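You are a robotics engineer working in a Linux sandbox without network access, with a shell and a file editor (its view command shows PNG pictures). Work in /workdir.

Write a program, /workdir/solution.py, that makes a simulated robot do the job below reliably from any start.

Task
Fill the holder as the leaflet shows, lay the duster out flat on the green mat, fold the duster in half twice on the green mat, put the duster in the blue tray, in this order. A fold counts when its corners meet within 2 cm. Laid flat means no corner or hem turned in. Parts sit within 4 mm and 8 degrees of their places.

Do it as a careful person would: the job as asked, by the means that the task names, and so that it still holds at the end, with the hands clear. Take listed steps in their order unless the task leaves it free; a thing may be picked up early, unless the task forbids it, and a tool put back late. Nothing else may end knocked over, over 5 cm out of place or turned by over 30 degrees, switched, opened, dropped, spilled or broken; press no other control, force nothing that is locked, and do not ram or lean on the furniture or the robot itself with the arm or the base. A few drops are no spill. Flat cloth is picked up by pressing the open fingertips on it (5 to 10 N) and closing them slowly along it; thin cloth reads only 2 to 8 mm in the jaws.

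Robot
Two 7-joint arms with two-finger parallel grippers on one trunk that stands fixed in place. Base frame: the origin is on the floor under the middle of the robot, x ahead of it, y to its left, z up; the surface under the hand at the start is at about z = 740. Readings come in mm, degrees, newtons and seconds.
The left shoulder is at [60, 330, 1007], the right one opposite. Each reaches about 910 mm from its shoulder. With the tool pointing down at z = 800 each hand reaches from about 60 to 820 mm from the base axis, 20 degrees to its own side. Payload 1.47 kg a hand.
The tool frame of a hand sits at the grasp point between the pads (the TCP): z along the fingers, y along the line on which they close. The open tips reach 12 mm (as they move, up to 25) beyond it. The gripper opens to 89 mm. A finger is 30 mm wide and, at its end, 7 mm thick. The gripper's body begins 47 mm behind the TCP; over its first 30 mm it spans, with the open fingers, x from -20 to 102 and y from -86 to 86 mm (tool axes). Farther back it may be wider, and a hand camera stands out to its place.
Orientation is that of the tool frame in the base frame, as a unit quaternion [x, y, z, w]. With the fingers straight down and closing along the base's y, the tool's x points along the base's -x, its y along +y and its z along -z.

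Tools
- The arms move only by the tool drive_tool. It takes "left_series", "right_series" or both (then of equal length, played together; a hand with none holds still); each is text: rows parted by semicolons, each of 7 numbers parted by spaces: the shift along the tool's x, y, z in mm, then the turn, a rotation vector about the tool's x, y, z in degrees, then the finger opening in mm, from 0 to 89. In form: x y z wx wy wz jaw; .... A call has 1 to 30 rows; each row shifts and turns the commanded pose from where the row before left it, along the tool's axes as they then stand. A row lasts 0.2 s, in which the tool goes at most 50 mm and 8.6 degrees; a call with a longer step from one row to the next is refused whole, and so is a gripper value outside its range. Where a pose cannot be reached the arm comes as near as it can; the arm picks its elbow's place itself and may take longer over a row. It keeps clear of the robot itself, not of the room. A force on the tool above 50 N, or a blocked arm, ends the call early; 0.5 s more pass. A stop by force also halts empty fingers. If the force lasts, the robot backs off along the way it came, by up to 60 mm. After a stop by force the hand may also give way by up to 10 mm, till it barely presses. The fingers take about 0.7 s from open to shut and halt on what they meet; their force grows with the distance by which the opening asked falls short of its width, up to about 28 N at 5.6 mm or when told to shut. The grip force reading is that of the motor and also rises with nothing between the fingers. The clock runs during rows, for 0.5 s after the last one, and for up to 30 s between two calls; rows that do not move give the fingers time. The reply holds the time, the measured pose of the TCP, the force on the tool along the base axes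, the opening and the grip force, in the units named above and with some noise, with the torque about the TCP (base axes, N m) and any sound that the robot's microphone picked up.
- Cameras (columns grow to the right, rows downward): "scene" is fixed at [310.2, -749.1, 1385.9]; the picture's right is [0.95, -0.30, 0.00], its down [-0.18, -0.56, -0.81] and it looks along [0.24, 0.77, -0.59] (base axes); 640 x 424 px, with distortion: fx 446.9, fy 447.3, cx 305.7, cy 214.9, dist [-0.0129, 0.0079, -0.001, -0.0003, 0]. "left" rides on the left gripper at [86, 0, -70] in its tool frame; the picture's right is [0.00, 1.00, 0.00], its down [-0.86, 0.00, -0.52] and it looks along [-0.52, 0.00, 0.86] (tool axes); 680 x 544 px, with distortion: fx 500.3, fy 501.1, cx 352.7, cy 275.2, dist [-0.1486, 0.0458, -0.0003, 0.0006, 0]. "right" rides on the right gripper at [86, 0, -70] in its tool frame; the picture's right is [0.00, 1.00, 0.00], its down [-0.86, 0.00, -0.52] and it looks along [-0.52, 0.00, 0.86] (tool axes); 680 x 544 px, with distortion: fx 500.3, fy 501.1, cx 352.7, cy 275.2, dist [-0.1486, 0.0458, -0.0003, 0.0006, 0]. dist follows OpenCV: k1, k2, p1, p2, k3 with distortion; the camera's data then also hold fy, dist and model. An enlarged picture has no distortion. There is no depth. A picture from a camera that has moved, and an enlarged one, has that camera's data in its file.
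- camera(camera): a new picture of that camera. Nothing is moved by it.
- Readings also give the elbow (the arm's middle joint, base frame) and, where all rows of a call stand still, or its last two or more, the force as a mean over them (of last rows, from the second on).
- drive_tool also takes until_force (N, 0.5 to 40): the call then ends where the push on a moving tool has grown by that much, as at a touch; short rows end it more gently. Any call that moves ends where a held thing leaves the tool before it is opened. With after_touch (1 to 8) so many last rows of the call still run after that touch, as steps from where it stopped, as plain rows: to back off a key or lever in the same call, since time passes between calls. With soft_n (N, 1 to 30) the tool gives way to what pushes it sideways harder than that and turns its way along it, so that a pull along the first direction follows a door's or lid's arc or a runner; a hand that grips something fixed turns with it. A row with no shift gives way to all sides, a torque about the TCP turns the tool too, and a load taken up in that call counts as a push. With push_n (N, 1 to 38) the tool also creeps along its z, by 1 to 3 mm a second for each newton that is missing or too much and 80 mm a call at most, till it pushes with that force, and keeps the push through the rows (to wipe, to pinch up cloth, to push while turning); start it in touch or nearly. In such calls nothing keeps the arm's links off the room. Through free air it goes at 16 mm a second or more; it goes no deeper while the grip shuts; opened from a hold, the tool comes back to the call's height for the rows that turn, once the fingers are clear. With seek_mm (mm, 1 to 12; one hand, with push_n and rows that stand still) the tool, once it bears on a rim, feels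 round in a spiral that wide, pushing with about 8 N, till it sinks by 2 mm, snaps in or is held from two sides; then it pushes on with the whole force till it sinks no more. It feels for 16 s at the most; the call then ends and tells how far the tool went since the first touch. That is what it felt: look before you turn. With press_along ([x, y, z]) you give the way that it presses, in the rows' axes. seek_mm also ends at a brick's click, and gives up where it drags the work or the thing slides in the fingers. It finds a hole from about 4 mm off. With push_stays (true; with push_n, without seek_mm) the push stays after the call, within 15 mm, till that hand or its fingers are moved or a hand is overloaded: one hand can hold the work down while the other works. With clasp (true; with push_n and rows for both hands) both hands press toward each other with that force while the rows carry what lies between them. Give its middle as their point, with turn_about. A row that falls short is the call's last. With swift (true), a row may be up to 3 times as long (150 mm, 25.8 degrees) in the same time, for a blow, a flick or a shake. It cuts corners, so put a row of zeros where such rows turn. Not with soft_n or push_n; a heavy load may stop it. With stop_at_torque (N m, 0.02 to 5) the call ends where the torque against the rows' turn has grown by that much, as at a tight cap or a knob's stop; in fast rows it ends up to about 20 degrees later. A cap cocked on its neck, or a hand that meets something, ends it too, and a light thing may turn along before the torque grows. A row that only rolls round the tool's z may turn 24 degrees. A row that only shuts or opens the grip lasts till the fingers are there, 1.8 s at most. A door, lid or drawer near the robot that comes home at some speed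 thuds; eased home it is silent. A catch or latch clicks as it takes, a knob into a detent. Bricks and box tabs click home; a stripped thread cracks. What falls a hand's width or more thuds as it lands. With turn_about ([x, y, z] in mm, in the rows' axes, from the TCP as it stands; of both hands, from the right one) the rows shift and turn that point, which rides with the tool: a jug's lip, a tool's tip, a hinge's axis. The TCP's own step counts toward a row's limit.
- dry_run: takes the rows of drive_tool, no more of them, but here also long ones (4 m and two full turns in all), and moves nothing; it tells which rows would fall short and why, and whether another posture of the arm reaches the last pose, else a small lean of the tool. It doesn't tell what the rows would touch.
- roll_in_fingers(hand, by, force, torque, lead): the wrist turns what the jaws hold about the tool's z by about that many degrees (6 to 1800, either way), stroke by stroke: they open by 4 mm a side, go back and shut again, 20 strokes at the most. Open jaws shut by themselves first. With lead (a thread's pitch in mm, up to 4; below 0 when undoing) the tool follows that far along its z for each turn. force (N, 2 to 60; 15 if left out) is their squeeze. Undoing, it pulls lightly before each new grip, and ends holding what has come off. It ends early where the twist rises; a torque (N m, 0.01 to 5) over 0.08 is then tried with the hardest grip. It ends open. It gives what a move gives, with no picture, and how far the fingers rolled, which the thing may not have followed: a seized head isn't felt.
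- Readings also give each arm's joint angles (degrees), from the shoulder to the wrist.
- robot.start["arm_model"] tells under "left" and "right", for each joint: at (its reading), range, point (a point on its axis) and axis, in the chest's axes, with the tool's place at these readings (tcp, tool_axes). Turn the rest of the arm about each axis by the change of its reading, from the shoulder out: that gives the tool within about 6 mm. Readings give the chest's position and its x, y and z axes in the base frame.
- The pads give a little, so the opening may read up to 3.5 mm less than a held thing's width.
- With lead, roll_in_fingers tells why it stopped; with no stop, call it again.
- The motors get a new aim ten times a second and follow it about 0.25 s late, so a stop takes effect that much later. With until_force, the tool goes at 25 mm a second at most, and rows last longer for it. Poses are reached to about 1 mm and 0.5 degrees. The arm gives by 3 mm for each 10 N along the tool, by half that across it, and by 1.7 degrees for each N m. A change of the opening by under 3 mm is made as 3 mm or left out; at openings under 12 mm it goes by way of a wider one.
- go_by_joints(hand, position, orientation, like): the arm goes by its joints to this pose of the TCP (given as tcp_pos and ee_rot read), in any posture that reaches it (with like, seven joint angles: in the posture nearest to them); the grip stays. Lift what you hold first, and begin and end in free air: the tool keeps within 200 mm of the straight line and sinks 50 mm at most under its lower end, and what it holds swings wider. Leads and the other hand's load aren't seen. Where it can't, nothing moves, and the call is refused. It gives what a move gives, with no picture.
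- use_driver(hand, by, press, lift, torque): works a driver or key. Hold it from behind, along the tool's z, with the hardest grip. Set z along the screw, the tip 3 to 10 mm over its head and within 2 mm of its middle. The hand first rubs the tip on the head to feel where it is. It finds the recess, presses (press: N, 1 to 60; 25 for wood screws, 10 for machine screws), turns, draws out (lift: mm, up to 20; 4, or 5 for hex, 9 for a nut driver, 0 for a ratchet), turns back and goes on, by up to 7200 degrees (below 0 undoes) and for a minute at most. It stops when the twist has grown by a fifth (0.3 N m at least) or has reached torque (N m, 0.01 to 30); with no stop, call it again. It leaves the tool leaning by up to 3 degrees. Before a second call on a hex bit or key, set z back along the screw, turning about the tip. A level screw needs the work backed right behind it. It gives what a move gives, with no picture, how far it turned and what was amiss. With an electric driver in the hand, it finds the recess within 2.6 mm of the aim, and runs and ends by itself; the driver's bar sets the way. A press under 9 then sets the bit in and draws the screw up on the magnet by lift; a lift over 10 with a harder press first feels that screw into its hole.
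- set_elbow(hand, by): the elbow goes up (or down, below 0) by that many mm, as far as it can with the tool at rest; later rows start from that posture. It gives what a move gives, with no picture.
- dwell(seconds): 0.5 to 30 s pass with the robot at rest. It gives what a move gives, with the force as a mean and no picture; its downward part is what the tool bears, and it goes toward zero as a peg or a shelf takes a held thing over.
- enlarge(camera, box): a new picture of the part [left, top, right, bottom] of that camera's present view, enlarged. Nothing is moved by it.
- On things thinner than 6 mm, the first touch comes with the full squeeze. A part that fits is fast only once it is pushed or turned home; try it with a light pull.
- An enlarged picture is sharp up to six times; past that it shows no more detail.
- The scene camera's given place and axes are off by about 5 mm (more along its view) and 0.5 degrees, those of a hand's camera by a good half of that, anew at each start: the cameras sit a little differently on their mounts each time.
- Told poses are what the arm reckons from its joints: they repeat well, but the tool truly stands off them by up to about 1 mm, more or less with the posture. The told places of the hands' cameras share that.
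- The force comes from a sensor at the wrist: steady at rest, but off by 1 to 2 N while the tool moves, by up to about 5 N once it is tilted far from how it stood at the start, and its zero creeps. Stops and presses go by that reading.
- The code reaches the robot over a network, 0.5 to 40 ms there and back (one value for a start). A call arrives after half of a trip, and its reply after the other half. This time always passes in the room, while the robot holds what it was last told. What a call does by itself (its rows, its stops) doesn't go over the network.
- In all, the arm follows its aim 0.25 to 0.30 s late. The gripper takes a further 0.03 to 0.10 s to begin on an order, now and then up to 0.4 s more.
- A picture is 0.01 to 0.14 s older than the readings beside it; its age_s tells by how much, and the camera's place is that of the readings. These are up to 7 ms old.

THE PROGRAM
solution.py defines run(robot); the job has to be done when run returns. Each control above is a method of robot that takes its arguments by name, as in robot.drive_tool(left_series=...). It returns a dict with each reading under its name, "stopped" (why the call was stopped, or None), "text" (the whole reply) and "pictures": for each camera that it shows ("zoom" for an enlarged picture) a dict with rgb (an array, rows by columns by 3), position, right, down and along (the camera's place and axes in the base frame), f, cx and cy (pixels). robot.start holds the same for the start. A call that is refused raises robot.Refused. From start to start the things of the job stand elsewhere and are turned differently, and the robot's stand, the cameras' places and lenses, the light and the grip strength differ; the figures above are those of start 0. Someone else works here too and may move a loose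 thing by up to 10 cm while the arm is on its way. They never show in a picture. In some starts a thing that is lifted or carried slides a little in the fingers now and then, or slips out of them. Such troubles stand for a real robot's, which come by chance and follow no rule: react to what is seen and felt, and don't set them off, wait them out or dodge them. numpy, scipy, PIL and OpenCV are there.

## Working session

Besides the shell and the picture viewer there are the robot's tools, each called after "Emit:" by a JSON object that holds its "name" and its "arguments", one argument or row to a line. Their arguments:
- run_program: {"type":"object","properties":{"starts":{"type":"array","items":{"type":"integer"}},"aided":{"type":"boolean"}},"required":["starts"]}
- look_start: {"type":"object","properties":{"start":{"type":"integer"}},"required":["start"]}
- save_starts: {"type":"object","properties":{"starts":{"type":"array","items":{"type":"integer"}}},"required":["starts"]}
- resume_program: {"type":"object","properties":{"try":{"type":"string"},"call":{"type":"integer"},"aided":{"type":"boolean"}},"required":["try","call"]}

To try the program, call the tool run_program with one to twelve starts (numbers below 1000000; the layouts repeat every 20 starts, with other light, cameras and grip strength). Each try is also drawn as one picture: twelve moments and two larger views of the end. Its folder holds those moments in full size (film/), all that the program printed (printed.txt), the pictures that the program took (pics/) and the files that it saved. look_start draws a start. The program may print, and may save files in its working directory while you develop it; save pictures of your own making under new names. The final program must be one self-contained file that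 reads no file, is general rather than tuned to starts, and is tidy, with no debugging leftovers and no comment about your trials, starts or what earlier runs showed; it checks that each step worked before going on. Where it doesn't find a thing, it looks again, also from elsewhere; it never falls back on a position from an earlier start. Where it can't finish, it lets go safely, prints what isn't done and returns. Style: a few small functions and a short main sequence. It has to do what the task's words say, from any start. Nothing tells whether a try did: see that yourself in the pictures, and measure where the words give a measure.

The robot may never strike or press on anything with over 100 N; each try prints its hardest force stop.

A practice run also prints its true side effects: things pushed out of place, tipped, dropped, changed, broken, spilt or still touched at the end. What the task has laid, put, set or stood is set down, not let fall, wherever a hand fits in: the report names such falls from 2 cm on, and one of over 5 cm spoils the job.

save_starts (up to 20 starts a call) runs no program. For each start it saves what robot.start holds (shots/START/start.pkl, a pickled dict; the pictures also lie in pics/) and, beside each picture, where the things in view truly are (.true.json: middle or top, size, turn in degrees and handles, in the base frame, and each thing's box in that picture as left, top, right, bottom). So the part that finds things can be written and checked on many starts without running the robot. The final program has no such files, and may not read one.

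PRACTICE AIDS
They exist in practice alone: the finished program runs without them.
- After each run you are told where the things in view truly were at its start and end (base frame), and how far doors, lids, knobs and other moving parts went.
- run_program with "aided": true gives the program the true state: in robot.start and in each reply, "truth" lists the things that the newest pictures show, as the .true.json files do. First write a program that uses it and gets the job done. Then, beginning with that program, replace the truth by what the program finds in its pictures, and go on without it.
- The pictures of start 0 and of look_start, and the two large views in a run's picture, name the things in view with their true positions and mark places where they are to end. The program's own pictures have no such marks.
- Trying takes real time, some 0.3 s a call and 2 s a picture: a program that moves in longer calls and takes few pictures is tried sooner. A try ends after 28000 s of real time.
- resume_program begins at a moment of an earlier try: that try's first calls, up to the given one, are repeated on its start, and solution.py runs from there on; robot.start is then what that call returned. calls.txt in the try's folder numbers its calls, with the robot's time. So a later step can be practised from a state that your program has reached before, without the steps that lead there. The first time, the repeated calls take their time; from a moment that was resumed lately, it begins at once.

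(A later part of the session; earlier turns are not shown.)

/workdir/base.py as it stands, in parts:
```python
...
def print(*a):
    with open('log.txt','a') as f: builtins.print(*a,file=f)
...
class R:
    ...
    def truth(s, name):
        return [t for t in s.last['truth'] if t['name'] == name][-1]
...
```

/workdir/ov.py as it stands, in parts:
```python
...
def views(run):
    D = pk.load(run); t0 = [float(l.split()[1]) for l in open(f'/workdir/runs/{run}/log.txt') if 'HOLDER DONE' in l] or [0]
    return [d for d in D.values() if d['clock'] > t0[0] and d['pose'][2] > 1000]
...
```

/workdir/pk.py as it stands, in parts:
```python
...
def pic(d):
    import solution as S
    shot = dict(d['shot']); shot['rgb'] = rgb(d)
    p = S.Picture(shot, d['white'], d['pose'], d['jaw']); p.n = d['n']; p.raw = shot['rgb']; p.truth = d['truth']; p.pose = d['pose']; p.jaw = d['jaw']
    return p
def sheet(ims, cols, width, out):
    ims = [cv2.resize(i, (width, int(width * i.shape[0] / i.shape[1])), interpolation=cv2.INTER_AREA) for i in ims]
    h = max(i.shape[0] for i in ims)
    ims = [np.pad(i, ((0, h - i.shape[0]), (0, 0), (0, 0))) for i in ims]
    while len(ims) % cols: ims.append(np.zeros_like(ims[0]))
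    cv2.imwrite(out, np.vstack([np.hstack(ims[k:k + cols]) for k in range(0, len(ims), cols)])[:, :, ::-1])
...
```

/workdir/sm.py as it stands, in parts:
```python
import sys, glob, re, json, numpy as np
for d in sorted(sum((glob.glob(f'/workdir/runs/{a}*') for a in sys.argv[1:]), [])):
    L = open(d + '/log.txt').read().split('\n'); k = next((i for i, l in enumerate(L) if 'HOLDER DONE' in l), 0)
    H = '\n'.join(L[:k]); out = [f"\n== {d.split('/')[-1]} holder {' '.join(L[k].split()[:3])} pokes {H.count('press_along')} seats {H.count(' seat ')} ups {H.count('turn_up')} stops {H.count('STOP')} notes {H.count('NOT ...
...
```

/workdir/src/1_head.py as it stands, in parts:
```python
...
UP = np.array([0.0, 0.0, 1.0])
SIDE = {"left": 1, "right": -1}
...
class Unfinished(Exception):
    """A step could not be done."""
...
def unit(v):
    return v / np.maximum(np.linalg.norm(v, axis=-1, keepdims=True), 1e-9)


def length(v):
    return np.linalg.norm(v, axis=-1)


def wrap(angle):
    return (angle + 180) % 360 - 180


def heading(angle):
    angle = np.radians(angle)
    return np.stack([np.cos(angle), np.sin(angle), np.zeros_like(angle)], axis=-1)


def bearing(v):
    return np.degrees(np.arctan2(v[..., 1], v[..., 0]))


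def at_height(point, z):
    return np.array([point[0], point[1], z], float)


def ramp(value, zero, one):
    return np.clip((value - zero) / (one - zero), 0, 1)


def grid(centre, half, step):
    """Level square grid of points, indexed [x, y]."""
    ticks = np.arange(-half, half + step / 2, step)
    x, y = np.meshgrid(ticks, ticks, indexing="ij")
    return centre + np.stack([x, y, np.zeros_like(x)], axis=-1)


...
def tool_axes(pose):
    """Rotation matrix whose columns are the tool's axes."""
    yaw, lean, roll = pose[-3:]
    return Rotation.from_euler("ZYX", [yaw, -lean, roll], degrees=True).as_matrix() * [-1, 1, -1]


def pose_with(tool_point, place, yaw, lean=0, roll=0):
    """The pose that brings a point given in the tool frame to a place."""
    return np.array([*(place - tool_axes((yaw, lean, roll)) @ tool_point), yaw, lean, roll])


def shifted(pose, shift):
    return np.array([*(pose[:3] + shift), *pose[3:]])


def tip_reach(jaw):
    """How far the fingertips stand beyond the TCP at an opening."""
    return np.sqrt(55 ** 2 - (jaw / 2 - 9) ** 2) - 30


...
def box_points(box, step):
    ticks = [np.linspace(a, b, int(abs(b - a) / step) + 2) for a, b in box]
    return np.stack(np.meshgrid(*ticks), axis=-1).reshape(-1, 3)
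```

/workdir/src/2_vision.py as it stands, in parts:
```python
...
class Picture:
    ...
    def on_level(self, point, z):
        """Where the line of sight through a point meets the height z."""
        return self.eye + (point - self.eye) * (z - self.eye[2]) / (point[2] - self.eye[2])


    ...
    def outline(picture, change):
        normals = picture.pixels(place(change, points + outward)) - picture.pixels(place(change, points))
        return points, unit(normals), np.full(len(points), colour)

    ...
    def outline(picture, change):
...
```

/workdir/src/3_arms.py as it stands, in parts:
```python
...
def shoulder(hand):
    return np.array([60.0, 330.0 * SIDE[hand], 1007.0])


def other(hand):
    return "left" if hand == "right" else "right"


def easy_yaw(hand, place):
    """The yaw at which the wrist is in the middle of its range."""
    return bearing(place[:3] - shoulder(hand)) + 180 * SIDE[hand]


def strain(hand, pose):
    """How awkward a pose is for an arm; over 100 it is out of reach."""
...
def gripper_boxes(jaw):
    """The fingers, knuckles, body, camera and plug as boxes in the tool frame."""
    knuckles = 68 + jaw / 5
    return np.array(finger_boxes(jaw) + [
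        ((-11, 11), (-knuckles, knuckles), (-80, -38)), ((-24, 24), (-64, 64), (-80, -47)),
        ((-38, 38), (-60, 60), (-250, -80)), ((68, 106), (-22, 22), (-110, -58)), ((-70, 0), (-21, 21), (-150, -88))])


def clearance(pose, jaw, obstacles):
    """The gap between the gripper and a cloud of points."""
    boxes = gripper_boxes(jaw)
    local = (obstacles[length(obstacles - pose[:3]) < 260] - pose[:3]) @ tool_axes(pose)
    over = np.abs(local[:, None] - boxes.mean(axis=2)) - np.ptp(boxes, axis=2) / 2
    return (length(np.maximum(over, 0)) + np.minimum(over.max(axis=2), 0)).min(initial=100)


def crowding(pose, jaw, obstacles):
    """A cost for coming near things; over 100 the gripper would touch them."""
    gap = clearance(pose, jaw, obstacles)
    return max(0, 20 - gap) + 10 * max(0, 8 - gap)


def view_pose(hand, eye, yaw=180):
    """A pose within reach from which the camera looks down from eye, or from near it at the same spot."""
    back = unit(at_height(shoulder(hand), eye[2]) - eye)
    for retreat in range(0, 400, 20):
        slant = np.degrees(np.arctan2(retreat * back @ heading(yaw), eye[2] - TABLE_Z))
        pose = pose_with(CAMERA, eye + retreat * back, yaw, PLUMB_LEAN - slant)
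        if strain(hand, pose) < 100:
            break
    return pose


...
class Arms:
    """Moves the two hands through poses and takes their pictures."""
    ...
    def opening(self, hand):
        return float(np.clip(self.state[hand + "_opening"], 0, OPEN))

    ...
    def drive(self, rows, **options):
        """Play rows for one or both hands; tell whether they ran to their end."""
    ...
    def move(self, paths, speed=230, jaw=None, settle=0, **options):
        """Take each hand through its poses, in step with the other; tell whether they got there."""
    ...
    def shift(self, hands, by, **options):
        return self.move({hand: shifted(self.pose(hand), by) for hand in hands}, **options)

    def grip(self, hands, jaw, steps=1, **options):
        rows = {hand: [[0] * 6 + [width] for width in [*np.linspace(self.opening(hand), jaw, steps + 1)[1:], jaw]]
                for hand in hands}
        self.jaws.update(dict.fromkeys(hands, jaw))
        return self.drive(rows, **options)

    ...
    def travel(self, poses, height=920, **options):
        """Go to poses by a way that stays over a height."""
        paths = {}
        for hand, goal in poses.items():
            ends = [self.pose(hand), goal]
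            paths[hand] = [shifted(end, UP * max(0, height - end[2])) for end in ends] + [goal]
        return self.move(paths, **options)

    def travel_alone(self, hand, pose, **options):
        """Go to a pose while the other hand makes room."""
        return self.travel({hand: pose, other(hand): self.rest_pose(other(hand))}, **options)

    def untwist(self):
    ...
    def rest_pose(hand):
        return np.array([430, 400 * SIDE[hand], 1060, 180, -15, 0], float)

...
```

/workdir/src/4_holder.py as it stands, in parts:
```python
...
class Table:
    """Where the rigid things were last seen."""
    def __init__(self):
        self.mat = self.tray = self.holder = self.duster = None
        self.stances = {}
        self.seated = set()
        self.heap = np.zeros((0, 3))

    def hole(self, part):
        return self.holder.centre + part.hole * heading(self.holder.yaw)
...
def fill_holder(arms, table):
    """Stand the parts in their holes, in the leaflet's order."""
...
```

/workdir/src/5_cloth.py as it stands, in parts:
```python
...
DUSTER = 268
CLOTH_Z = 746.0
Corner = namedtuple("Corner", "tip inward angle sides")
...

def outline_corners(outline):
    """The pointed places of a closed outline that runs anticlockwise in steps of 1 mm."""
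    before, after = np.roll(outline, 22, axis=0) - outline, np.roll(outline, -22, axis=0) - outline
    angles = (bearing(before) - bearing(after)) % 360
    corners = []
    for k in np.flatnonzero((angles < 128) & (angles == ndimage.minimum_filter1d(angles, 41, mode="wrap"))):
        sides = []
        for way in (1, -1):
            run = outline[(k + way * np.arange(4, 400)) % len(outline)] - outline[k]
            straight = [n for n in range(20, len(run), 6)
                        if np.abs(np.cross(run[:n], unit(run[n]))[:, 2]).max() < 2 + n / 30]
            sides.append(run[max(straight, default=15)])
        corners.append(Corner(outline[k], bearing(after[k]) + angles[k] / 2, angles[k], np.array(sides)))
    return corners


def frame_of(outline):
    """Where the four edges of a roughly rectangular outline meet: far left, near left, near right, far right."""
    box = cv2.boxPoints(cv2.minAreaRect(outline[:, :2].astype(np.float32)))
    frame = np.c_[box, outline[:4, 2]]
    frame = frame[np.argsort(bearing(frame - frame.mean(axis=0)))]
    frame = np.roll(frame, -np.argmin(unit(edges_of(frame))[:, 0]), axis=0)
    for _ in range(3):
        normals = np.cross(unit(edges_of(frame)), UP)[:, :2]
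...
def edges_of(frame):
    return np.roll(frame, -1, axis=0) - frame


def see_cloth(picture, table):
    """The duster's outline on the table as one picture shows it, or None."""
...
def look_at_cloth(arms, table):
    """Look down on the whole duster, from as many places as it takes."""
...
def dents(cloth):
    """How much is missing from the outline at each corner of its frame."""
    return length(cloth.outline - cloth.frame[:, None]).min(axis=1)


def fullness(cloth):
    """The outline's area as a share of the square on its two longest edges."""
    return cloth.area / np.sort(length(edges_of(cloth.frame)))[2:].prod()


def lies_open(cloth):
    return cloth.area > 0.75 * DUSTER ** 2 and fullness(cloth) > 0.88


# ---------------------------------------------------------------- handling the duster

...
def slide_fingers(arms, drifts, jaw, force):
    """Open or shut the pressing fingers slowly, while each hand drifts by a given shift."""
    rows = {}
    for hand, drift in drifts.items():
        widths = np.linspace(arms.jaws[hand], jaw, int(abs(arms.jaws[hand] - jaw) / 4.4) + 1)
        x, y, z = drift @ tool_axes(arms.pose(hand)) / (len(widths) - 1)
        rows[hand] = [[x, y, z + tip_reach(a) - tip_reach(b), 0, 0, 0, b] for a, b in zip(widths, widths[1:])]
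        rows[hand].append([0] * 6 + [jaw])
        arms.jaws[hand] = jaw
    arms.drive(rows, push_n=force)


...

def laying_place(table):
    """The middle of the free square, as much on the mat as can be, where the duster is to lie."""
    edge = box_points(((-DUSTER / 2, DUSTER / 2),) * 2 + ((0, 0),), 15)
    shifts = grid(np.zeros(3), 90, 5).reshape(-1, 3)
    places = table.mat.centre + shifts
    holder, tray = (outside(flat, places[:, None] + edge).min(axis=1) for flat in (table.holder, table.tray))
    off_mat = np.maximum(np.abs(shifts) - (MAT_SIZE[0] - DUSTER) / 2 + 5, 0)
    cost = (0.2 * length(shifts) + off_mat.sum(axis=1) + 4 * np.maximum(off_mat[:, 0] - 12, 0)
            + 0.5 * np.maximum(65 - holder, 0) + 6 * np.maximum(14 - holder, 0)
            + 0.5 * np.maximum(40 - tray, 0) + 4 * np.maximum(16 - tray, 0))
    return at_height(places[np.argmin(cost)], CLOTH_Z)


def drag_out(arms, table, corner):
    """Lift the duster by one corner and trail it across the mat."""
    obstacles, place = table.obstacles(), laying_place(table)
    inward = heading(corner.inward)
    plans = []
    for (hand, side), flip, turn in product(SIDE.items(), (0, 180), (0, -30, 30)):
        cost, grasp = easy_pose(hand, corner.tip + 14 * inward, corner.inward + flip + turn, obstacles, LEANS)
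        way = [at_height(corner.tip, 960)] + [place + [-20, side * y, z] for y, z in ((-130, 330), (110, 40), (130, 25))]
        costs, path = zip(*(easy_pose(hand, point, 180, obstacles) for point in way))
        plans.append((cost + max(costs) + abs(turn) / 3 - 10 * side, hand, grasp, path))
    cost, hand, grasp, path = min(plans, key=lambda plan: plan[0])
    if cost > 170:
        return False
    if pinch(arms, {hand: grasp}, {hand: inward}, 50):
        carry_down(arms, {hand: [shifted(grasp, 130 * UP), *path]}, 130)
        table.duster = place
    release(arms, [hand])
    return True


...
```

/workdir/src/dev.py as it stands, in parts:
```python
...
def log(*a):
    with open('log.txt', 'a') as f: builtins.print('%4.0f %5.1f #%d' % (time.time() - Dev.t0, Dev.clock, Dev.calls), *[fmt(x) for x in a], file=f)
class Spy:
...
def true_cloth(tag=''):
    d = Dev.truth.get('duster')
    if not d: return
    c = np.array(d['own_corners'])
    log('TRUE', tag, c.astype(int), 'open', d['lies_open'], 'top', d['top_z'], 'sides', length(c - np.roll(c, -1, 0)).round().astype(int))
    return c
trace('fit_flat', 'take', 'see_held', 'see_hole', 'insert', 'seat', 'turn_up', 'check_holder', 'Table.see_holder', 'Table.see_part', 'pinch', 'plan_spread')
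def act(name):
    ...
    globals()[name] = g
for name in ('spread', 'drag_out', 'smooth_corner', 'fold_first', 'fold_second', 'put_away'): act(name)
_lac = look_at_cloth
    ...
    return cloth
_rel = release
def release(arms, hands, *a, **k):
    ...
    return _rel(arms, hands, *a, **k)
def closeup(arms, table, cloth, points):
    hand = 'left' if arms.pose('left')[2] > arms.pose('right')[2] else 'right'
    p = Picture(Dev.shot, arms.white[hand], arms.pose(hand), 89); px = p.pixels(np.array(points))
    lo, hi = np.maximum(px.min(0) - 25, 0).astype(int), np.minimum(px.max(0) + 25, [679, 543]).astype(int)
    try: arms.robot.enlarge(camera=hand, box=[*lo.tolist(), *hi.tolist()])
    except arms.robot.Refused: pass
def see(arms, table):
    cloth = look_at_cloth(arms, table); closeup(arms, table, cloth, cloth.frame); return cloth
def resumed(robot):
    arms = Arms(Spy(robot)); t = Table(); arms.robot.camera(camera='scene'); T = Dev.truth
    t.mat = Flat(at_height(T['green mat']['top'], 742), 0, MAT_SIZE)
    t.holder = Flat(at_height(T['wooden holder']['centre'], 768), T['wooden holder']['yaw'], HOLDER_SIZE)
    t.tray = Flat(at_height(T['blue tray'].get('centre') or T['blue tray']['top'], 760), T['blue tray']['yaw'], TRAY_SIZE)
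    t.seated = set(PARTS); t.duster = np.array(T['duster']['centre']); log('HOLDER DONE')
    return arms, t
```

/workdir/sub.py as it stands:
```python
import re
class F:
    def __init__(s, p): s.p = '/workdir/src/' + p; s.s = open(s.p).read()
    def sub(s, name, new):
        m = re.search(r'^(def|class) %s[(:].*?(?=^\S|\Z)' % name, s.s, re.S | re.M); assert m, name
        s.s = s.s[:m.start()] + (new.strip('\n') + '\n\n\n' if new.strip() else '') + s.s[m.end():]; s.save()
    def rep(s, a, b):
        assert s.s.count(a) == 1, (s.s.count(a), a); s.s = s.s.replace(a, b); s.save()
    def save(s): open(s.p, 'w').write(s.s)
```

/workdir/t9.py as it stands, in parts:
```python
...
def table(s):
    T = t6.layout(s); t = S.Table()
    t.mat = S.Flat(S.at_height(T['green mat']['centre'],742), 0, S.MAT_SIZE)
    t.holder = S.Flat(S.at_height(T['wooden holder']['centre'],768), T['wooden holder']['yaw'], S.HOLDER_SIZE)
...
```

View /workdir/v/a.jpg

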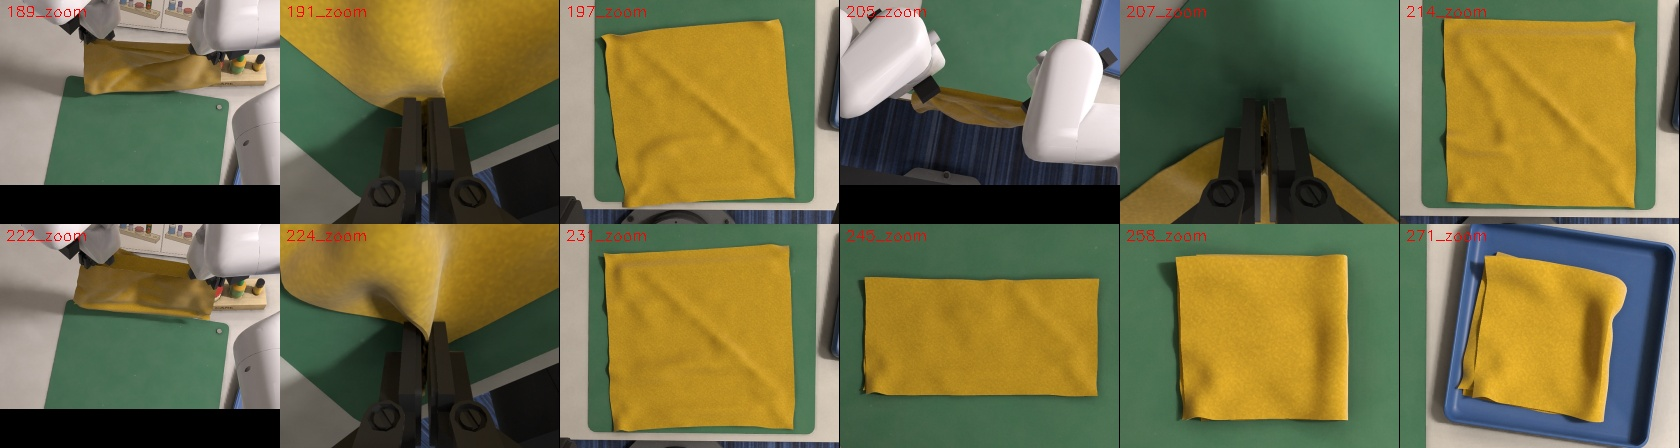

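```bash
cd /workdir && cp -r src src_021 && python3 - <<'E'
from sub import F
f=F('3_arms.py')
f.rep('''def view_pose(''','''def hands_meet(poses, jaws):
    """Whether the two grippers would touch each other."""
    right = np.vstack([box_points(box, 25) for box in gripper_boxes(jaws["right"])])
    return clearance(poses["left"], jaws["left"], poses["right"][:3] + right @ tool_axes(poses["right"]).T) < 6


def view_pose(''')
f.rep('''        rows = {}
        for hand, route in routes.items():
            poses = np.stack([np.interp(ticks, times, column) for column in route.T], axis=1)
            rows[hand] = self.rows(hand, np.vstack([poses] + [poses[-1]] * settle))
''','''        steps = {hand: [self.pose(hand)] * len(ticks) for hand in SIDE}
        for hand, route in routes.items():
            steps[hand] = list(np.stack([np.interp(ticks, times, column) for column in route.T], axis=1))
        if any(hands_meet({hand: steps[hand][k] for hand in SIDE}, self.jaws) for k in range(1, len(ticks))):
            return False
        rows = {hand: self.rows(hand, steps[hand] + steps[hand][-1:] * settle) for hand in routes}
''')
f.rep('''        return self.travel({hand: pose, other(hand): self.rest_pose(other(hand))}, **options)
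''','''        away = {other(hand): self.rest_pose(other(hand))}
        if length(self.pose("left")[:3] - self.pose("right")[:3]) < 280:
            self.travel(away, **options)
        return self.travel({hand: pose, **away}, **options)
''')
f=F('4_holder.py')
f.rep('''        self.heap = np.zeros((0, 3))
''','''        self.heap = np.zeros((0, 3))
        self.trailed = np.zeros(3)
''')
f=F('5_cloth.py')
f.sub('outline_corners','''
def outline_corners(outline):
    """The pointed and the widest places of a closed outline that runs anticlockwise in steps of 1 mm."""
    before, after = np.roll(outline, 22, axis=0) - outline, np.roll(outline, -22, axis=0) - outline
    angles = (bearing(before) - bearing(after)) % 360
    places = list(np.flatnonzero((angles < 128) & (angles == ndimage.minimum_filter1d(angles, 41, mode="wrap"))))
    breadth = outline @ np.cross(longest_chord(outline), UP)
    places += [k for k in (np.argmin(breadth), np.argmax(breadth))
               if length(outline[places] - outline[k]).min(initial=99) > 40]
    corners = []
    for k in places:
        runs = [outline[(k + way * np.arange(4, 400)) % len(outline)] - outline[k] for way in (1, -1)]
        sides = [run[max((n for n in range(20, len(run), 6)
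                          if np.abs(np.cross(run[:n], unit(run[n]))[:, 2]).max() < 3 + n / 30), default=15)] for run in runs]
        inward = bearing(runs[0][30]) + (bearing(runs[1][30]) - bearing(runs[0][30])) % 360 / 2
        corners.append(Corner(outline[k], inward, angles[k], np.array(sides)))
    return corners


def longest_chord(outline):
    chords = (outline[::5] - outline[::5, None]).reshape(-1, 3)
    return chords[np.argmax(length(chords))]
''')
s=f.s
a=s.index('# ---------------------------------------------------------------- handling the duster')
f.s=s[:a]+'''def lies_flat(cloth, leniency):
    """Whether the outline is a full square, with no corner or hem turned in."""
    return (lies_open(cloth) and fullness(cloth) > 0.945 - 0.025 * leniency and dents(cloth).max() < 8 + 3 * leniency
            and np.ptp(length(edges_of(cloth.frame))) < 14 + 3 * leniency)


def lies_folded(cloth, size):
    """Whether the outline is a full rectangle of a given size."""
    over = np.sort(length(edges_of(cloth.frame))) - np.repeat(size, 2)
    return over.min() > -16 and over.max() < 10 and dents(cloth).max() < 14 and cloth.area > 0.86 * np.prod(size)


# ---------------------------------------------------------------- handling the duster

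BITE = 40
LEANS = [(lean, 0) for lean in (0, -12, 12, -24, 24, -36, 36)]
TILTS = sorted(product((0, -15, 15, -35, 35), repeat=2), key=lambda tilt: np.hypot(*tilt))

# A pinch starts at a pose with the fingers a bite apart, and drifts by a shift while they close.
Pinch = namedtuple("Pinch", "cost pose bite drift")


def fingertips(pose):
    return pose[:3] + tool_axes(pose)[:, 2] * tip_reach(0)


def tip_pose(place, *angles):
    """The pose with the shut fingertips over a place and their lowest corner at its height."""
    return pose_with([0, 0, tip_reach(0)], place + UP * (np.abs(tool_axes(angles)[2, :2]) @ [15, 7]), *angles)


def easy_pose(hand, place, yaw, obstacles, tilts=TILTS, jaw=BITE):
    """The cost and the pose of the most upright way to bring the fingertips to a place."""
    best = (np.inf, None)
    for tilt in tilts:
        pose = tip_pose(place, yaw, *tilt)
        cost = 0.7 * np.hypot(*tilt) + strain(hand, pose)
        if cost < best[0]:
            best = min(best, (cost + crowding(pose, jaw, obstacles), pose), key=lambda option: option[0])
    return best


def walled(obstacles, place, partner):
    """The obstacles and a wall that keeps a hand at a place clear of the other hand at its own."""
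    toward = unit(partner - place)
    wall = grid(np.zeros(3), 160, 16).reshape(-1, 3) @ [np.cross(toward, UP), UP, toward]
    return np.vstack([obstacles, wall + (place + partner) / 2 - 10 * toward + 170 * UP])


def turn_cost(hand, poses):
    """A cost for a hand that would have to turn the long way round between poses."""
    yaws = [easy_yaw(hand, pose) + wrap(pose[3] - easy_yaw(hand, pose)) for pose in poses]
    return 200 * (np.abs(np.diff(yaws)) > 180).sum()


def holding(arms, hands):
    """Those of the hands that have cloth between their fingers."""
    return [hand for hand in hands if arms.jaws[hand] == 0 and arms.opening(hand) > 0.9]


def span(arms):
    return fingertips(arms.pose("left")) - fingertips(arms.pose("right"))


def parted(poses, by):
    """The poses of the hands, a distance farther apart."""
    middle = np.mean([fingertips(pose) for pose in poses.values()], axis=0)
    return {hand: shifted(pose, unit(at_height(fingertips(pose) - middle, 0)) * by / 2) for hand, pose in poses.items()}


def poses_of(arms, hands, rise=0):
    return {hand: shifted(arms.pose(hand), rise * UP) for hand in hands}


def approach(arms, pinches, above):
    """Bring the hands over their pinches; tell whether they got there."""
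    overs = {hand: shifted(pinch.pose, above * UP) for hand, pinch in pinches.items()}
    arms.jaws.update({hand: pinch.bite for hand, pinch in pinches.items()})
    if len(overs) == 1:
        return arms.travel_alone(*overs.popitem(), height=900)
    highs = {hand: shifted(pose, (900 - pose[2]) * UP) for hand, pose in overs.items()}
    return arms.travel(parted(highs, 100), 900) and arms.move({hand: [highs[hand], overs[hand]] for hand in SIDE})


def slide_fingers(arms, drifts, jaw, force):
    """Press the fingertips on the cloth, and open or shut them slowly while each hand drifts by its shift."""
    arms.drive({hand: [[0] * 6 + [arms.jaws[hand]]] * 4 for hand in drifts}, push_n=force)
    count = int(max(abs(arms.jaws[hand] - jaw) for hand in drifts) / 4.4)
    rows = {}
    for hand, drift in drifts.items():
        widths = np.linspace(arms.jaws[hand], jaw, count + 1)
        x, y, z = drift @ tool_axes(arms.pose(hand)) / count
        rows[hand] = [[x, y, z + tip_reach(a) - tip_reach(b), 0, 0, 0, b] for a, b in zip(widths, widths[1:])]
        rows[hand].append([0] * 6 + [jaw])
        arms.jaws[hand] = jaw
    arms.drive(rows, push_n=force)


def pinch_up(arms, pinches):
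    """Pinch the cloth, with a wider bite for a hand that misses; tell whether every hand holds some."""
    for wider in (0, 8):
        empty = {hand: pinch for hand, pinch in pinches.items() if not holding(arms, [hand])}
        if empty:
            arms.jaws.update({hand: pinch.bite + wider for hand, pinch in empty.items()})
            arms.move({hand: [shifted(pinch.pose, 14 * UP), shifted(pinch.pose, -16 * UP)]
                       for hand, pinch in empty.items()}, speed=25, until_force=3)
            slide_fingers(arms, {hand: pinch.drift for hand, pinch in empty.items()}, 0, 7)
            arms.shift(empty, 18 * UP, speed=60)
    return len(holding(arms, pinches)) == len(pinches)


def withdraw(arms, hands):
    """Open the fingers and take the hands up and apart."""
    if any(arms.jaws[hand] == 0 for hand in hands):
        arms.grip(hands, BITE, steps=3)
    ups = {hand: shifted(pose, max(0, 900 - pose[2]) * UP) for hand, pose in poses_of(arms, hands).items()}
    arms.move({hand: [ups[hand], pose] for hand, pose in parted(ups, 100).items()}, speed=150)


def unpinch(arms, drifts):
    """Set the pinched pleats down, spread them flat again under the opening fingers, and withdraw."""
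    level = {hand: drift for hand, drift in drifts.items() if holding(arms, [hand]) and abs(arms.pose(hand)[5]) < 8}
    if level and not arms.shift(level, -30 * UP, speed=25, until_force=2):
        slide_fingers(arms, level, BITE + 4, 4)
    withdraw(arms, drifts)


def take_cloth(arms, pinches):
    """Pinch the cloth with every hand, or else leave it as it lay; tell whether it is held."""
    held = pinch_up(arms, pinches)
    if not held:
        unpinch(arms, {hand: -pinch.drift for hand, pinch in pinches.items()})
    return held


# ---------------------------------------------------------------- laying the duster flat

'''+s[s.index('def laying_place'):s.index('def drag_out')]+'''def corner_bite(cloth, corner):
    """Where to pinch a corner and how wide: at the tip of a bunched one, well inside where two layers may lie."""
    share = cloth.area / DUSTER ** 2
    depth, bite = (16, BITE) if corner.angle < 62 or share < 0.28 else (TUNE["deep"], TUNE["thin"]) if share < 0.56 else (24, BITE)
    return corner.tip + depth * heading(corner.inward), bite


def corner_pinches(hand, cloth, corner, obstacles):
    """The ways to pinch a pleat that runs into a corner."""
    point, bite = corner_bite(cloth, corner)
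    for flip, turn in product((0, 180), (0, -15, 15, -35, 35, -60, 60)):
        cost, pose = easy_pose(hand, point, corner.inward + flip + turn, obstacles, LEANS)
        yield Pinch(cost + abs(turn) / 2, pose, bite, 0.45 * bite * heading(corner.inward))


def trail_path(table, hand, pose):
    """The cost and the poses of a way to lift the duster with one hand and trail it across the mat."""
    obstacles, place, side = table.obstacles(), laying_place(table), SIDE[hand]
    way = [at_height(fingertips(pose), 940)]
    way += [place + [x, 45 + side * y, z] for x, y, z in ((-20, -170, 350), (-55, 150, 35), (-60, 175, 10))]
    costs, path = zip(*(easy_pose(hand, point, side * 90, obstacles) for point in way))
    return max(costs), [shifted(pose, max(0, 900 - pose[2]) * UP), *path]


def trail_across(arms, table, hand):
    arms.move({hand: trail_path(table, hand, arms.pose(hand))[1]}, speed=140)
    unpinch(arms, {hand: BITE / 2 * heading(SIDE[hand] * 90)})
    table.duster, table.trailed = laying_place(table), heading(SIDE[hand] * 90)


def drag_out(arms, table, cloth, corner):
    """Lift the duster by one corner and trail it across the mat; tell whether that was tried."""
    obstacles = table.obstacles()
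    pinch, hand = min(((pinch, hand) for hand in SIDE for pinch in corner_pinches(hand, cloth, corner, obstacles)),
                      key=lambda plan: plan[0].cost - 15 * SIDE[plan[1]])
    if pinch.cost > 100 or not approach(arms, {hand: pinch}, 45):
        return False
    if take_cloth(arms, {hand: pinch}):
        trail_across(arms, table, hand)
    return True


def abreast(table, yaws, middle, width, jaw=BITE):
    """The cost and the poses of the hands side by side, with their fingertips a width apart."""
    obstacles = table.obstacles()
    places = {hand: middle + [0, side * width / 2, 0] for hand, side in SIDE.items()}
    plans = {hand: easy_pose(hand, place, yaws[hand], walled(obstacles, place, places[other(hand)]), jaw=jaw)
             for hand, place in places.items()}
    return sum(plan[0] for plan in plans.values()), {hand: plan[1] for hand, plan in plans.items()}


def arm_gap(hand, place, partner):
    """How near the arm that reaches for a place passes by the other hand."""
    return length(np.linspace(shoulder(hand), place, 30)[:-6, :2] - partner[:2]).min()


def plan_spread(table, cloth, pair):
    """The cost, the pinches, the turn that brings the hands abreast and the way to trail, for a left and a right corner."""
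    points = {hand: corner_bite(cloth, corner)[0] for hand, corner in zip(SIDE, pair)}
    apart = points["left"] - points["right"]
    turn = wrap(90 - bearing(apart))
    way = np.sign((points["left"] - cloth.centre) @ np.cross(apart, UP))
    if abs(turn) > 100:
        return np.inf, None, turn, way
    obstacles, place = table.obstacles(), laying_place(table)
    cost, pinches = abs(turn) / 4, {}
    for (hand, side), corner in zip(SIDE.items(), pair):
        options = []
        for pinch in corner_pinches(hand, cloth, corner, walled(obstacles, points[hand], points[other(hand)])):
            landing = place + np.array([way, side, 0]) * (DUSTER / 2 - 30)
            putting, end = easy_pose(hand, landing, pinch.pose[3] + turn, obstacles, LEANS)
            options.append((pinch.cost + min(putting, 60) + strain(hand, end) + turn_cost(hand, [pinch.pose, end]), pinch))
        least, pinches[hand] = min(options, key=lambda option: option[0])
        cost += least + 2 * max(0, 170 - arm_gap(hand, points[hand], points[other(hand)])) + 200 * (pinches[hand].cost > 110)
    return cost, pinches, turn, way


def swing_abreast(arms, middle, turn):
    """Lift both hands and carry them to a place, turning them as one."""
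    paths = {hand: [pose] for hand, pose in poses_of(arms, SIDE, 120).items()}
    start = np.mean([fingertips(path[0]) for path in paths.values()], axis=0)
    for share, path in product((1 / 3, 2 / 3, 1), paths.values()):
        arm = Rotation.from_euler("z", share * turn, degrees=True).apply(path[0][:3] - start)
        path.append(np.array([*(start + share * (middle - start) + arm), path[0][3] + share * turn, *path[0][4:]]))
    arms.move(paths, speed=140, settle=1)


def plan_landing(table, yaws, way, width):
    """The paths on which the hands, a width apart, trail the hanging duster onto its place."""
    place, inset = laying_place(table), (BITE + 4) * 0.35
    plans = []
    for back, aside in product((0, 12, 25, 50, 90), (0, -15, 15, -40, 40)):
        middle = place + [way * (DUSTER / 2 - 18 - back), aside, 4]
        cost, ends = abreast(table, yaws, middle, width + 2 * inset)
        plans.append((cost + 3 * back + 1.5 * abs(aside) + sum(abs(end[5]) for end in ends.values()), ends, aside))
    _, ends, aside = min(plans, key=lambda plan: plan[0])
    starts = abreast(table, yaws, place + [-way * (DUSTER / 2 + 35), aside, DUSTER + 5], width, 0)[1]
    ends = {hand: shifted(end, [-way * inset, 0, 0]) for hand, end in parted(ends, -2 * inset).items()}
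    return {hand: [starts[hand], shifted(starts[hand], [way * 45, 0, -50]),
                   shifted(ends[hand], [-way * 33, 0, 22]), ends[hand]] for hand in SIDE}


def spread(arms, table, cloth, pair):
    """Lift the duster by two places, straighten it between them and trail it onto the mat; tell whether that was tried."""
    cost, pinches, turn, way = min((plan_spread(table, cloth, order) for order in (pair, pair[::-1])), key=lambda plan: plan[0])
    if cost > 260 or not approach(arms, pinches, 45):
        return False
    if not take_cloth(arms, pinches):
        return True
    table.duster, table.trailed = laying_place(table), way * heading(0)
    swing_abreast(arms, np.array([min(table.duster[0], 460), table.duster[1], CLOTH_Z + DUSTER + 5]), turn)
    slack = cloth.area < 0.7 * DUSTER ** 2 or length(pair[0].tip - pair[1].tip) < 0.96 * DUSTER
    if slack and len(holding(arms, SIDE)) == 2:
        if not arms.move(parted(poses_of(arms, SIDE), DUSTER - 25 - length(span(arms))), speed=10, until_force=2):
            arms.move(parted(poses_of(arms, SIDE), -6))
    if len(holding(arms, SIDE)) == 2:
        arms.move(plan_landing(table, {hand: arms.pose(hand)[3] for hand in SIDE}, way, length(span(arms))), speed=120)
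    hands = holding(arms, SIDE)
    if hands and fingertips(arms.pose(hands[0]))[2] > CLOTH_Z + 40:
        withdraw(arms, [other(hands[0])])
        arms.travel({other(hands[0]): arms.rest_pose(other(hands[0]))})
        trail_across(arms, table, hands[0])
    else:
        unpinch(arms, {hand: np.array([way, side, 0]) * (BITE + 4) * 0.35 for hand, side in SIDE.items()})
    return True


def realness(table, cloth, corner):
    """How likely a pointed place is one of the duster's own corners; those that trailed last hung lowest, and are."""
    behind = (cloth.outline @ table.trailed).min() - corner.tip @ table.trailed
    shape = np.interp(corner.angle, (70, 85, 100, 115), (0.85, 0.7, 0.6, 0.25))
    return max(shape, length(table.trailed) * ramp(behind, -110, -40) * (1 - 0.5 * ramp(corner.angle, 110, 150)))


def promise(table, cloth, a, b):
    """How likely two pointed places are neighbouring corners of the duster."""
    apart = length(a.tip - b.tip)
    hem = max((a.sides @ unit(b.tip - a.tip)).max(), (b.sides @ unit(a.tip - b.tip)).max())
    beyond = (cloth.outline - a.tip) @ np.cross(unit(b.tip - a.tip), UP)
    diagonal = ramp(apart / length(longest_chord(cloth.outline)), 0.88, 0.96)
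    return (realness(table, cloth, a) * realness(table, cloth, b) * (1 - 0.85 * diagonal)
            * np.interp(apart / DUSTER, (0.4, 0.5, 0.9, 1.06, 1.15), (0, 0.45, 1, 1, 0))
            * (0.6 + 0.4 * min(hem / apart, 1)) * (1 - 0.7 * ramp(min(beyond.max(), -beyond.min()), 15, 50)))


def open_out(arms, table, cloth, chance):
    """One go at opening the duster, by two likely corners or else by one."""
    pairs = [(promise(table, cloth, *pair) * chance.uniform(0.8, 1), pair) for pair in combinations(cloth.corners, 2)]
    pairs = [pair for score, pair in sorted(pairs, key=lambda choice: -choice[0]) if score > TUNE["least"]]
    corners = sorted(cloth.corners, key=lambda corner: -realness(table, cloth, corner) * chance.uniform(0.7, 1)
                     * length(corner.tip - cloth.centre))
    if not (any(spread(arms, table, cloth, pair) for pair in pairs)
            or any(drag_out(arms, table, cloth, corner) for corner in corners)):
        raise Unfinished("the duster lies where no hand can take it")


def lay_flat(arms, table, chance):
    """Spread the duster on the mat till it lies with no corner or hem turned in; give how it lies."""
    for count in range(TUNE["goes"]):
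        cloth = look_at_cloth(arms, table)
        leniency = ramp(count, 5, 12)
        if lies_flat(cloth, leniency) and length(cloth.centre - laying_place(table)) < 25 + 25 * leniency:
            return cloth
        open_out(arms, table, cloth, chance)
    raise Unfinished("the duster would not lie flat")


# ---------------------------------------------------------------- folding the duster and putting it away

TUNE = dict(jaw1=38, jaw2=64, jaw3=66, shift1=0, shift2=0, deep=44, thin=34, least=0.1, goes=14)


def plan_lift(hand, point, across, goal, onward, bite, obstacles, tip=0):
    """The pinch and the end pose of the best way to take a ridge to a goal, turning across to onward."""
    plans = []
    for flip in (-90, 90):
        tilts = [(lean, np.sign(flip) * tip) for lean, _ in LEANS]
        taking, grasp = easy_pose(hand, point, bearing(across) + flip, obstacles, tilts, bite)
        putting, end = easy_pose(hand, goal, bearing(onward) + flip, obstacles, [(grasp[4], 0)])
        cost = taking + putting + abs(grasp[4]) + turn_cost(hand, [grasp, end])
        plans.append((Pinch(cost, grasp, bite, -across * 0.47 * bite * (tip > 0)), end))
    return min(plans, key=lambda plan: plan[0].cost)


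def cheapest(plans):
    hand = min(plans, key=lambda hand: plans[hand][0].cost)
    return {hand: plans[hand]}


def tip_over(arms, hands, onward):
    """Open the leading finger, so that the pinched ridge lies down onward, and withdraw."""
    rows = {}
    for hand in hands:
        step = onward * (30 - arms.opening(hand)) / 8 @ tool_axes(arms.pose(hand))
        rows[hand] = [[*step, 0, 0, 0, width] for width in np.linspace(arms.opening(hand), 30, 5)[1:]]
    arms.drive(rows)
    arms.shift(hands, onward * 6, speed=50, jaw=30)
    withdraw(arms, hands)


def lift_and_lay(arms, table, plans, hanging, onward):
    """Pinch a ridge, lift it till the rest hangs free, and trail it down."""
    pinches = {hand: pinch for hand, (pinch, _) in plans.items()}
    if max(pinch.cost for pinch in pinches.values()) < 170 and approach(arms, pinches, 30) and take_cloth(arms, pinches):
        paths = {hand: [shifted(pinch.pose, UP * (hanging + 25) + unit(pinch.drift) * hanging / 2),
                        shifted(end, UP * (hanging + 25) - onward * (hanging + 60)),
                        shifted(end, UP * 25 - onward * 40), end] for hand, (pinch, end) in plans.items()}
        if not arms.move(paths, speed=80) and holding(arms, plans):
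            arms.move({hand: path[-1] for hand, path in paths.items()}, speed=80)
        tip_over(arms, plans, onward)
        table.trailed = onward


def fold_first(arms, table, cloth):
    """Lift the duster by both ends of its middle line and lay it down halved."""
    middles, obstacles = (cloth.frame + edges_of(cloth.frame) / 2)[[0, 2]], table.obstacles()
    line, bite = middles[0] - middles[1], TUNE["jaw1"]
    across, half = unit(np.cross(line, UP)), length(edges_of(cloth.frame))[[0, 2]].mean() / 2
    goal = laying_place(table) + [half / 2 - bite / 2, 0, 3]
    plans = {hand: plan_lift(hand, middle - side * 16 * unit(line) + TUNE["shift1"] * across, across,
                             goal + [0, side * (length(line) / 2 - 16), 0], heading(0), bite, obstacles)
             for (hand, side), middle in zip(SIDE.items(), middles)}
    lift_and_lay(arms, table, plans, half - bite / 2, heading(0))


def fold_second(arms, table, cloth):
    """Lift the halved duster by its middle and lay it down quartered, with the fold to the right."""
    edges, obstacles = edges_of(cloth.frame), table.obstacles()
    long, bite, onward = (edges[1] - edges[3]) / 2, TUNE["jaw2"], heading(-90)
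    middle = cloth.frame.mean(axis=0) + TUNE["shift2"] * unit(long)
    goal = laying_place(table) + onward * (length(long) / 4 - bite / 2) + 7 * UP
    plans = {hand: plan_lift(hand, middle, unit(long), goal, onward, bite, obstacles) for hand in SIDE}
    lift_and_lay(arms, table, cheapest(plans), (length(long) - bite) / 2, onward)


def put_away(arms, table, cloth):
    """Lift the folded duster by its fold and trail it over the rim into the tray."""
    middles, obstacles = cloth.frame + edges_of(cloth.frame) / 2, table.obstacles()
    outward, size, bite = np.cross(unit(edges_of(cloth.frame)[2]), UP), length(middles[2] - middles[0]), TUNE["jaw3"]
    hanging, onward = size - bite + 10, heading((table.tray.yaw + 45) % 90 - 135)
    goal = at_height(table.tray.centre, CLOTH_Z + 9) + onward * (hanging - size / 2 + 15)
    plans = {hand: plan_lift(hand, middles[2] - outward * (bite / 2 - 10), outward, goal, onward, bite, obstacles, 6)
             for hand in SIDE}
    lift_and_lay(arms, table, cheapest(plans), hanging, onward)
    table.duster = table.tray.centre
'''
f.save()
f=F('dev.py')
f.rep("'pinch', 'plan_spread')","'pinch_up', 'approach', 'plan_spread')")
f.rep("'drag_out', 'smooth_corner', ","'drag_out', ")
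a=f.s.index('_rel = release'); b=f.s.index('def closeup')
f.s=f.s[:a]+'''def held_log(name):
    f = globals()[name]
    def g(arms, hands, *a, **k):
        log('HELD', [arms.opening(h) for h in hands], int(length(span(arms))) if len(hands) == 2 else '', ('+' if list(hands.values())[0][0] > 0 else '-') if name == 'unpinch' else '')
        return f(arms, hands, *a, **k)
    globals()[name] = g
held_log('unpinch'); held_log('tip_over')
_hm = hands_meet
def hands_meet(poses, jaws):
    r = _hm(poses, jaws)
    if r: log('NOTE guard', poses)
    return r
'''+f.s[b:]
f.save()
E
cat > src/x.py <<'E'
def run(robot):
    arms = Arms(Spy(robot)); table = Table()
    try:
        fill_holder(arms, table)
        log('HOLDER DONE')
        table.duster = table.heap.mean(axis=0); table.heap = np.zeros((0, 3))
        rng = np.random.default_rng(abs(int(table.duster[1] * 100)))
        cloth = lay_flat(arms, table, rng); closeup(arms, table, cloth, cloth.frame)
        side = np.sort(length(edges_of(cloth.frame)))[2:].mean()
        for step, size in ((fold_first, (side / 2, side)), (fold_second, (side / 2,) * 2), (put_away, (side / 2,) * 2)):
            step(arms, table, cloth); cloth = see(arms, table)
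            if not lies_folded(cloth, size):
                log('SAY not folded')
                if abs(cloth.area / np.prod(size) - 1) > 0.2: break
    except Exception:
        import traceback; log(traceback.format_exc()[-400:])
    log('DONE')
E
./build.sh x; cat > t11.py <<'E'
# offline check of pair choice on logged states
import pk, ov, glob, sys, time, numpy as np, solution as S, t9, cv2
from itertools import combinations
ims=[]; good=n=0
for r in sorted(sum((glob.glob(f'runs/{a}*') for a in sys.argv[1:]),[])):
    run=r.split('/')[-1]; t=t9.table(int(run.split('start')[1])%20); out=[]
    if 'HOLDER DONE' not in open(r+'/log.txt').read(): continue
    for i,d in enumerate(ov.views(run)):
        p=pk.pic(d); c=S.see_cloth(p,t)
        if not c or not c.whole: continue
        t.trailed=S.heading(0)*(i>0); own=np.array(p.truth['duster']['own_corners']); own=np.array([p.on_level(q,746) for q in own])
        prs=sorted([(S.promise(t,c,*q),q) for q in combinations(c.corners,2)],key=lambda x:-x[0])
        sc,q=prs[0]; ds=[S.length(own-k.tip) for k in q]
        ok=any(ds[0][a]<30 and ds[1][b%4]<30 for a in range(4) for b in (a-1,a+1)); good+=ok; n+=1
        out.append(f"{c.area/268**2:.2f}:{sc:.2f}{'+' if ok else '-'}"[1:])
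        if not ok or i==0:
            im=ov.top(p); cc=np.array(p.truth['duster']['centre']); P=lambda v:(int(200-(v[1]-cc[1])*200/230),int(200-(v[0]-cc[0])*200/230))
            for k in c.corners: cv2.circle(im,P(k.tip),4,(0,0,255),-1)
            cv2.line(im,P(q[0].tip),P(q[1].tip),(255,255,255),2); cv2.putText(im,f"{run[9:]} p{d['n']} {sc:.2f}",(5,25),0,0.9,(255,0,255),2); ims.append(im)
    print(run,*out)
print(good,n); pk.sheet(ims,9,200,'v/a.jpg')
t0=time.time(); print(S.plan_spread(t,c,q)[0],S.plan_spread(t,c,q[::-1])[0],time.time()-t0); t0=time.time(); S.plan_landing(t,dict(left=225,right=135),1,210); print(time.time()-t0)
E
python3 t11.py 008 013
```

```text
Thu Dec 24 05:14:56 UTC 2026
008_start42 .22:0.14+ .39:0.62+ .54:0.48+ .59:0.61+ .99:0.88+ .97:0.77+ .51:0.71+ .21:0.24-
008_start44 .23:0.33+ .63:0.67+ .00:1.00+ .96:1.00+ .02:1.00+
008_start45 .25:0.26+ .48:0.70+ .79:0.56+ .99:1.00+ .99:1.00+
008_start56 .23:0.04- .31:0.26- .50:0.67+ .49:0.65+ .48:0.63+ .45:0.85+ .94:1.00+ .01:1.00+ .51:0.95+ .32:0.28-
008_start57 .23:0.33+ .48:0.84+ .95:1.00+ .03:0.85+ .51:0.86+
008_start58 .24:0.38+ .46:0.85+ .47:0.85+ .03:1.00+
013_start61 .25:0.05- .47:0.85+ .95:1.00+ .50:0.86+ .27:0.46- .29:0.37-
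013_start63 .24:0.35+ .39:0.67+ .47:0.30- .47:0.85+ .48:0.63+ .45:0.37+ .45:0.39+ .45:0.35+ .45:0.22+ .49:0.42+ .35:0.42+ .31:0.41+ .35:0.44+ .36:0.46+ .33:0.40+ .86:0.89+ .01:0.94+ .02:0.97+ .01:0.71+ .02:0.98+ .51:1.00+ .27:0.42- .24:0.28-
013_start67 .24:0.20+ .35:0.31- .54:0.77+ .54:0.56+ .81:0.85+ .80:0.69+ .83:0.55+ .84:0.59+ .63:0.84+ .90:0.67+ .90:0.48+ .90:0.81+ .69:0.59+ .57:0.36+ .44:0.51+ .35:0.38+ .36:0.61+ .49:0.25+ .41:0.82+ .94:1.00+ .94:1.00+ .92:0.98+ .01:0.99+ .03:0.25+
013_start70 .27:0.07+ .28:0.50+ .75:0.59+ .96:0.84+ .97:0.84+ .98:0.77+ .94:0.81+ .95:0.80+ .97:0.96+ .98:0.96+ .97:0.92+ .98:0.94+ .38:0.00- .34:0.38+ .75:0.98- .95:0.85+ .95:0.91+ .92:0.82+ .93:0.98+ .95:1.00+ .95:0.98+ .86:1.00+ .88:1.00+ .85:1.00+
013_start73 .24:0.20+ .25:0.29+ .76:0.88+ .75:0.92+ .95:0.84+ .98:0.97+ .99:0.95+ .00:1.00+ .91:0.98+ .88:0.73+ .42:0.24+ .37:0.61+ .73:0.47+ .60:0.42+ .38:0.46+ .44:0.42+ .35:0.41+ .33:0.40+ .33:0.40+ .28:0.47+ .29:0.49+ .28:0.39+ .33:0.38+ .35:0.37+
125 138
78.50263687439056 inf 0.41513657569885254
1.4258182048797607
```

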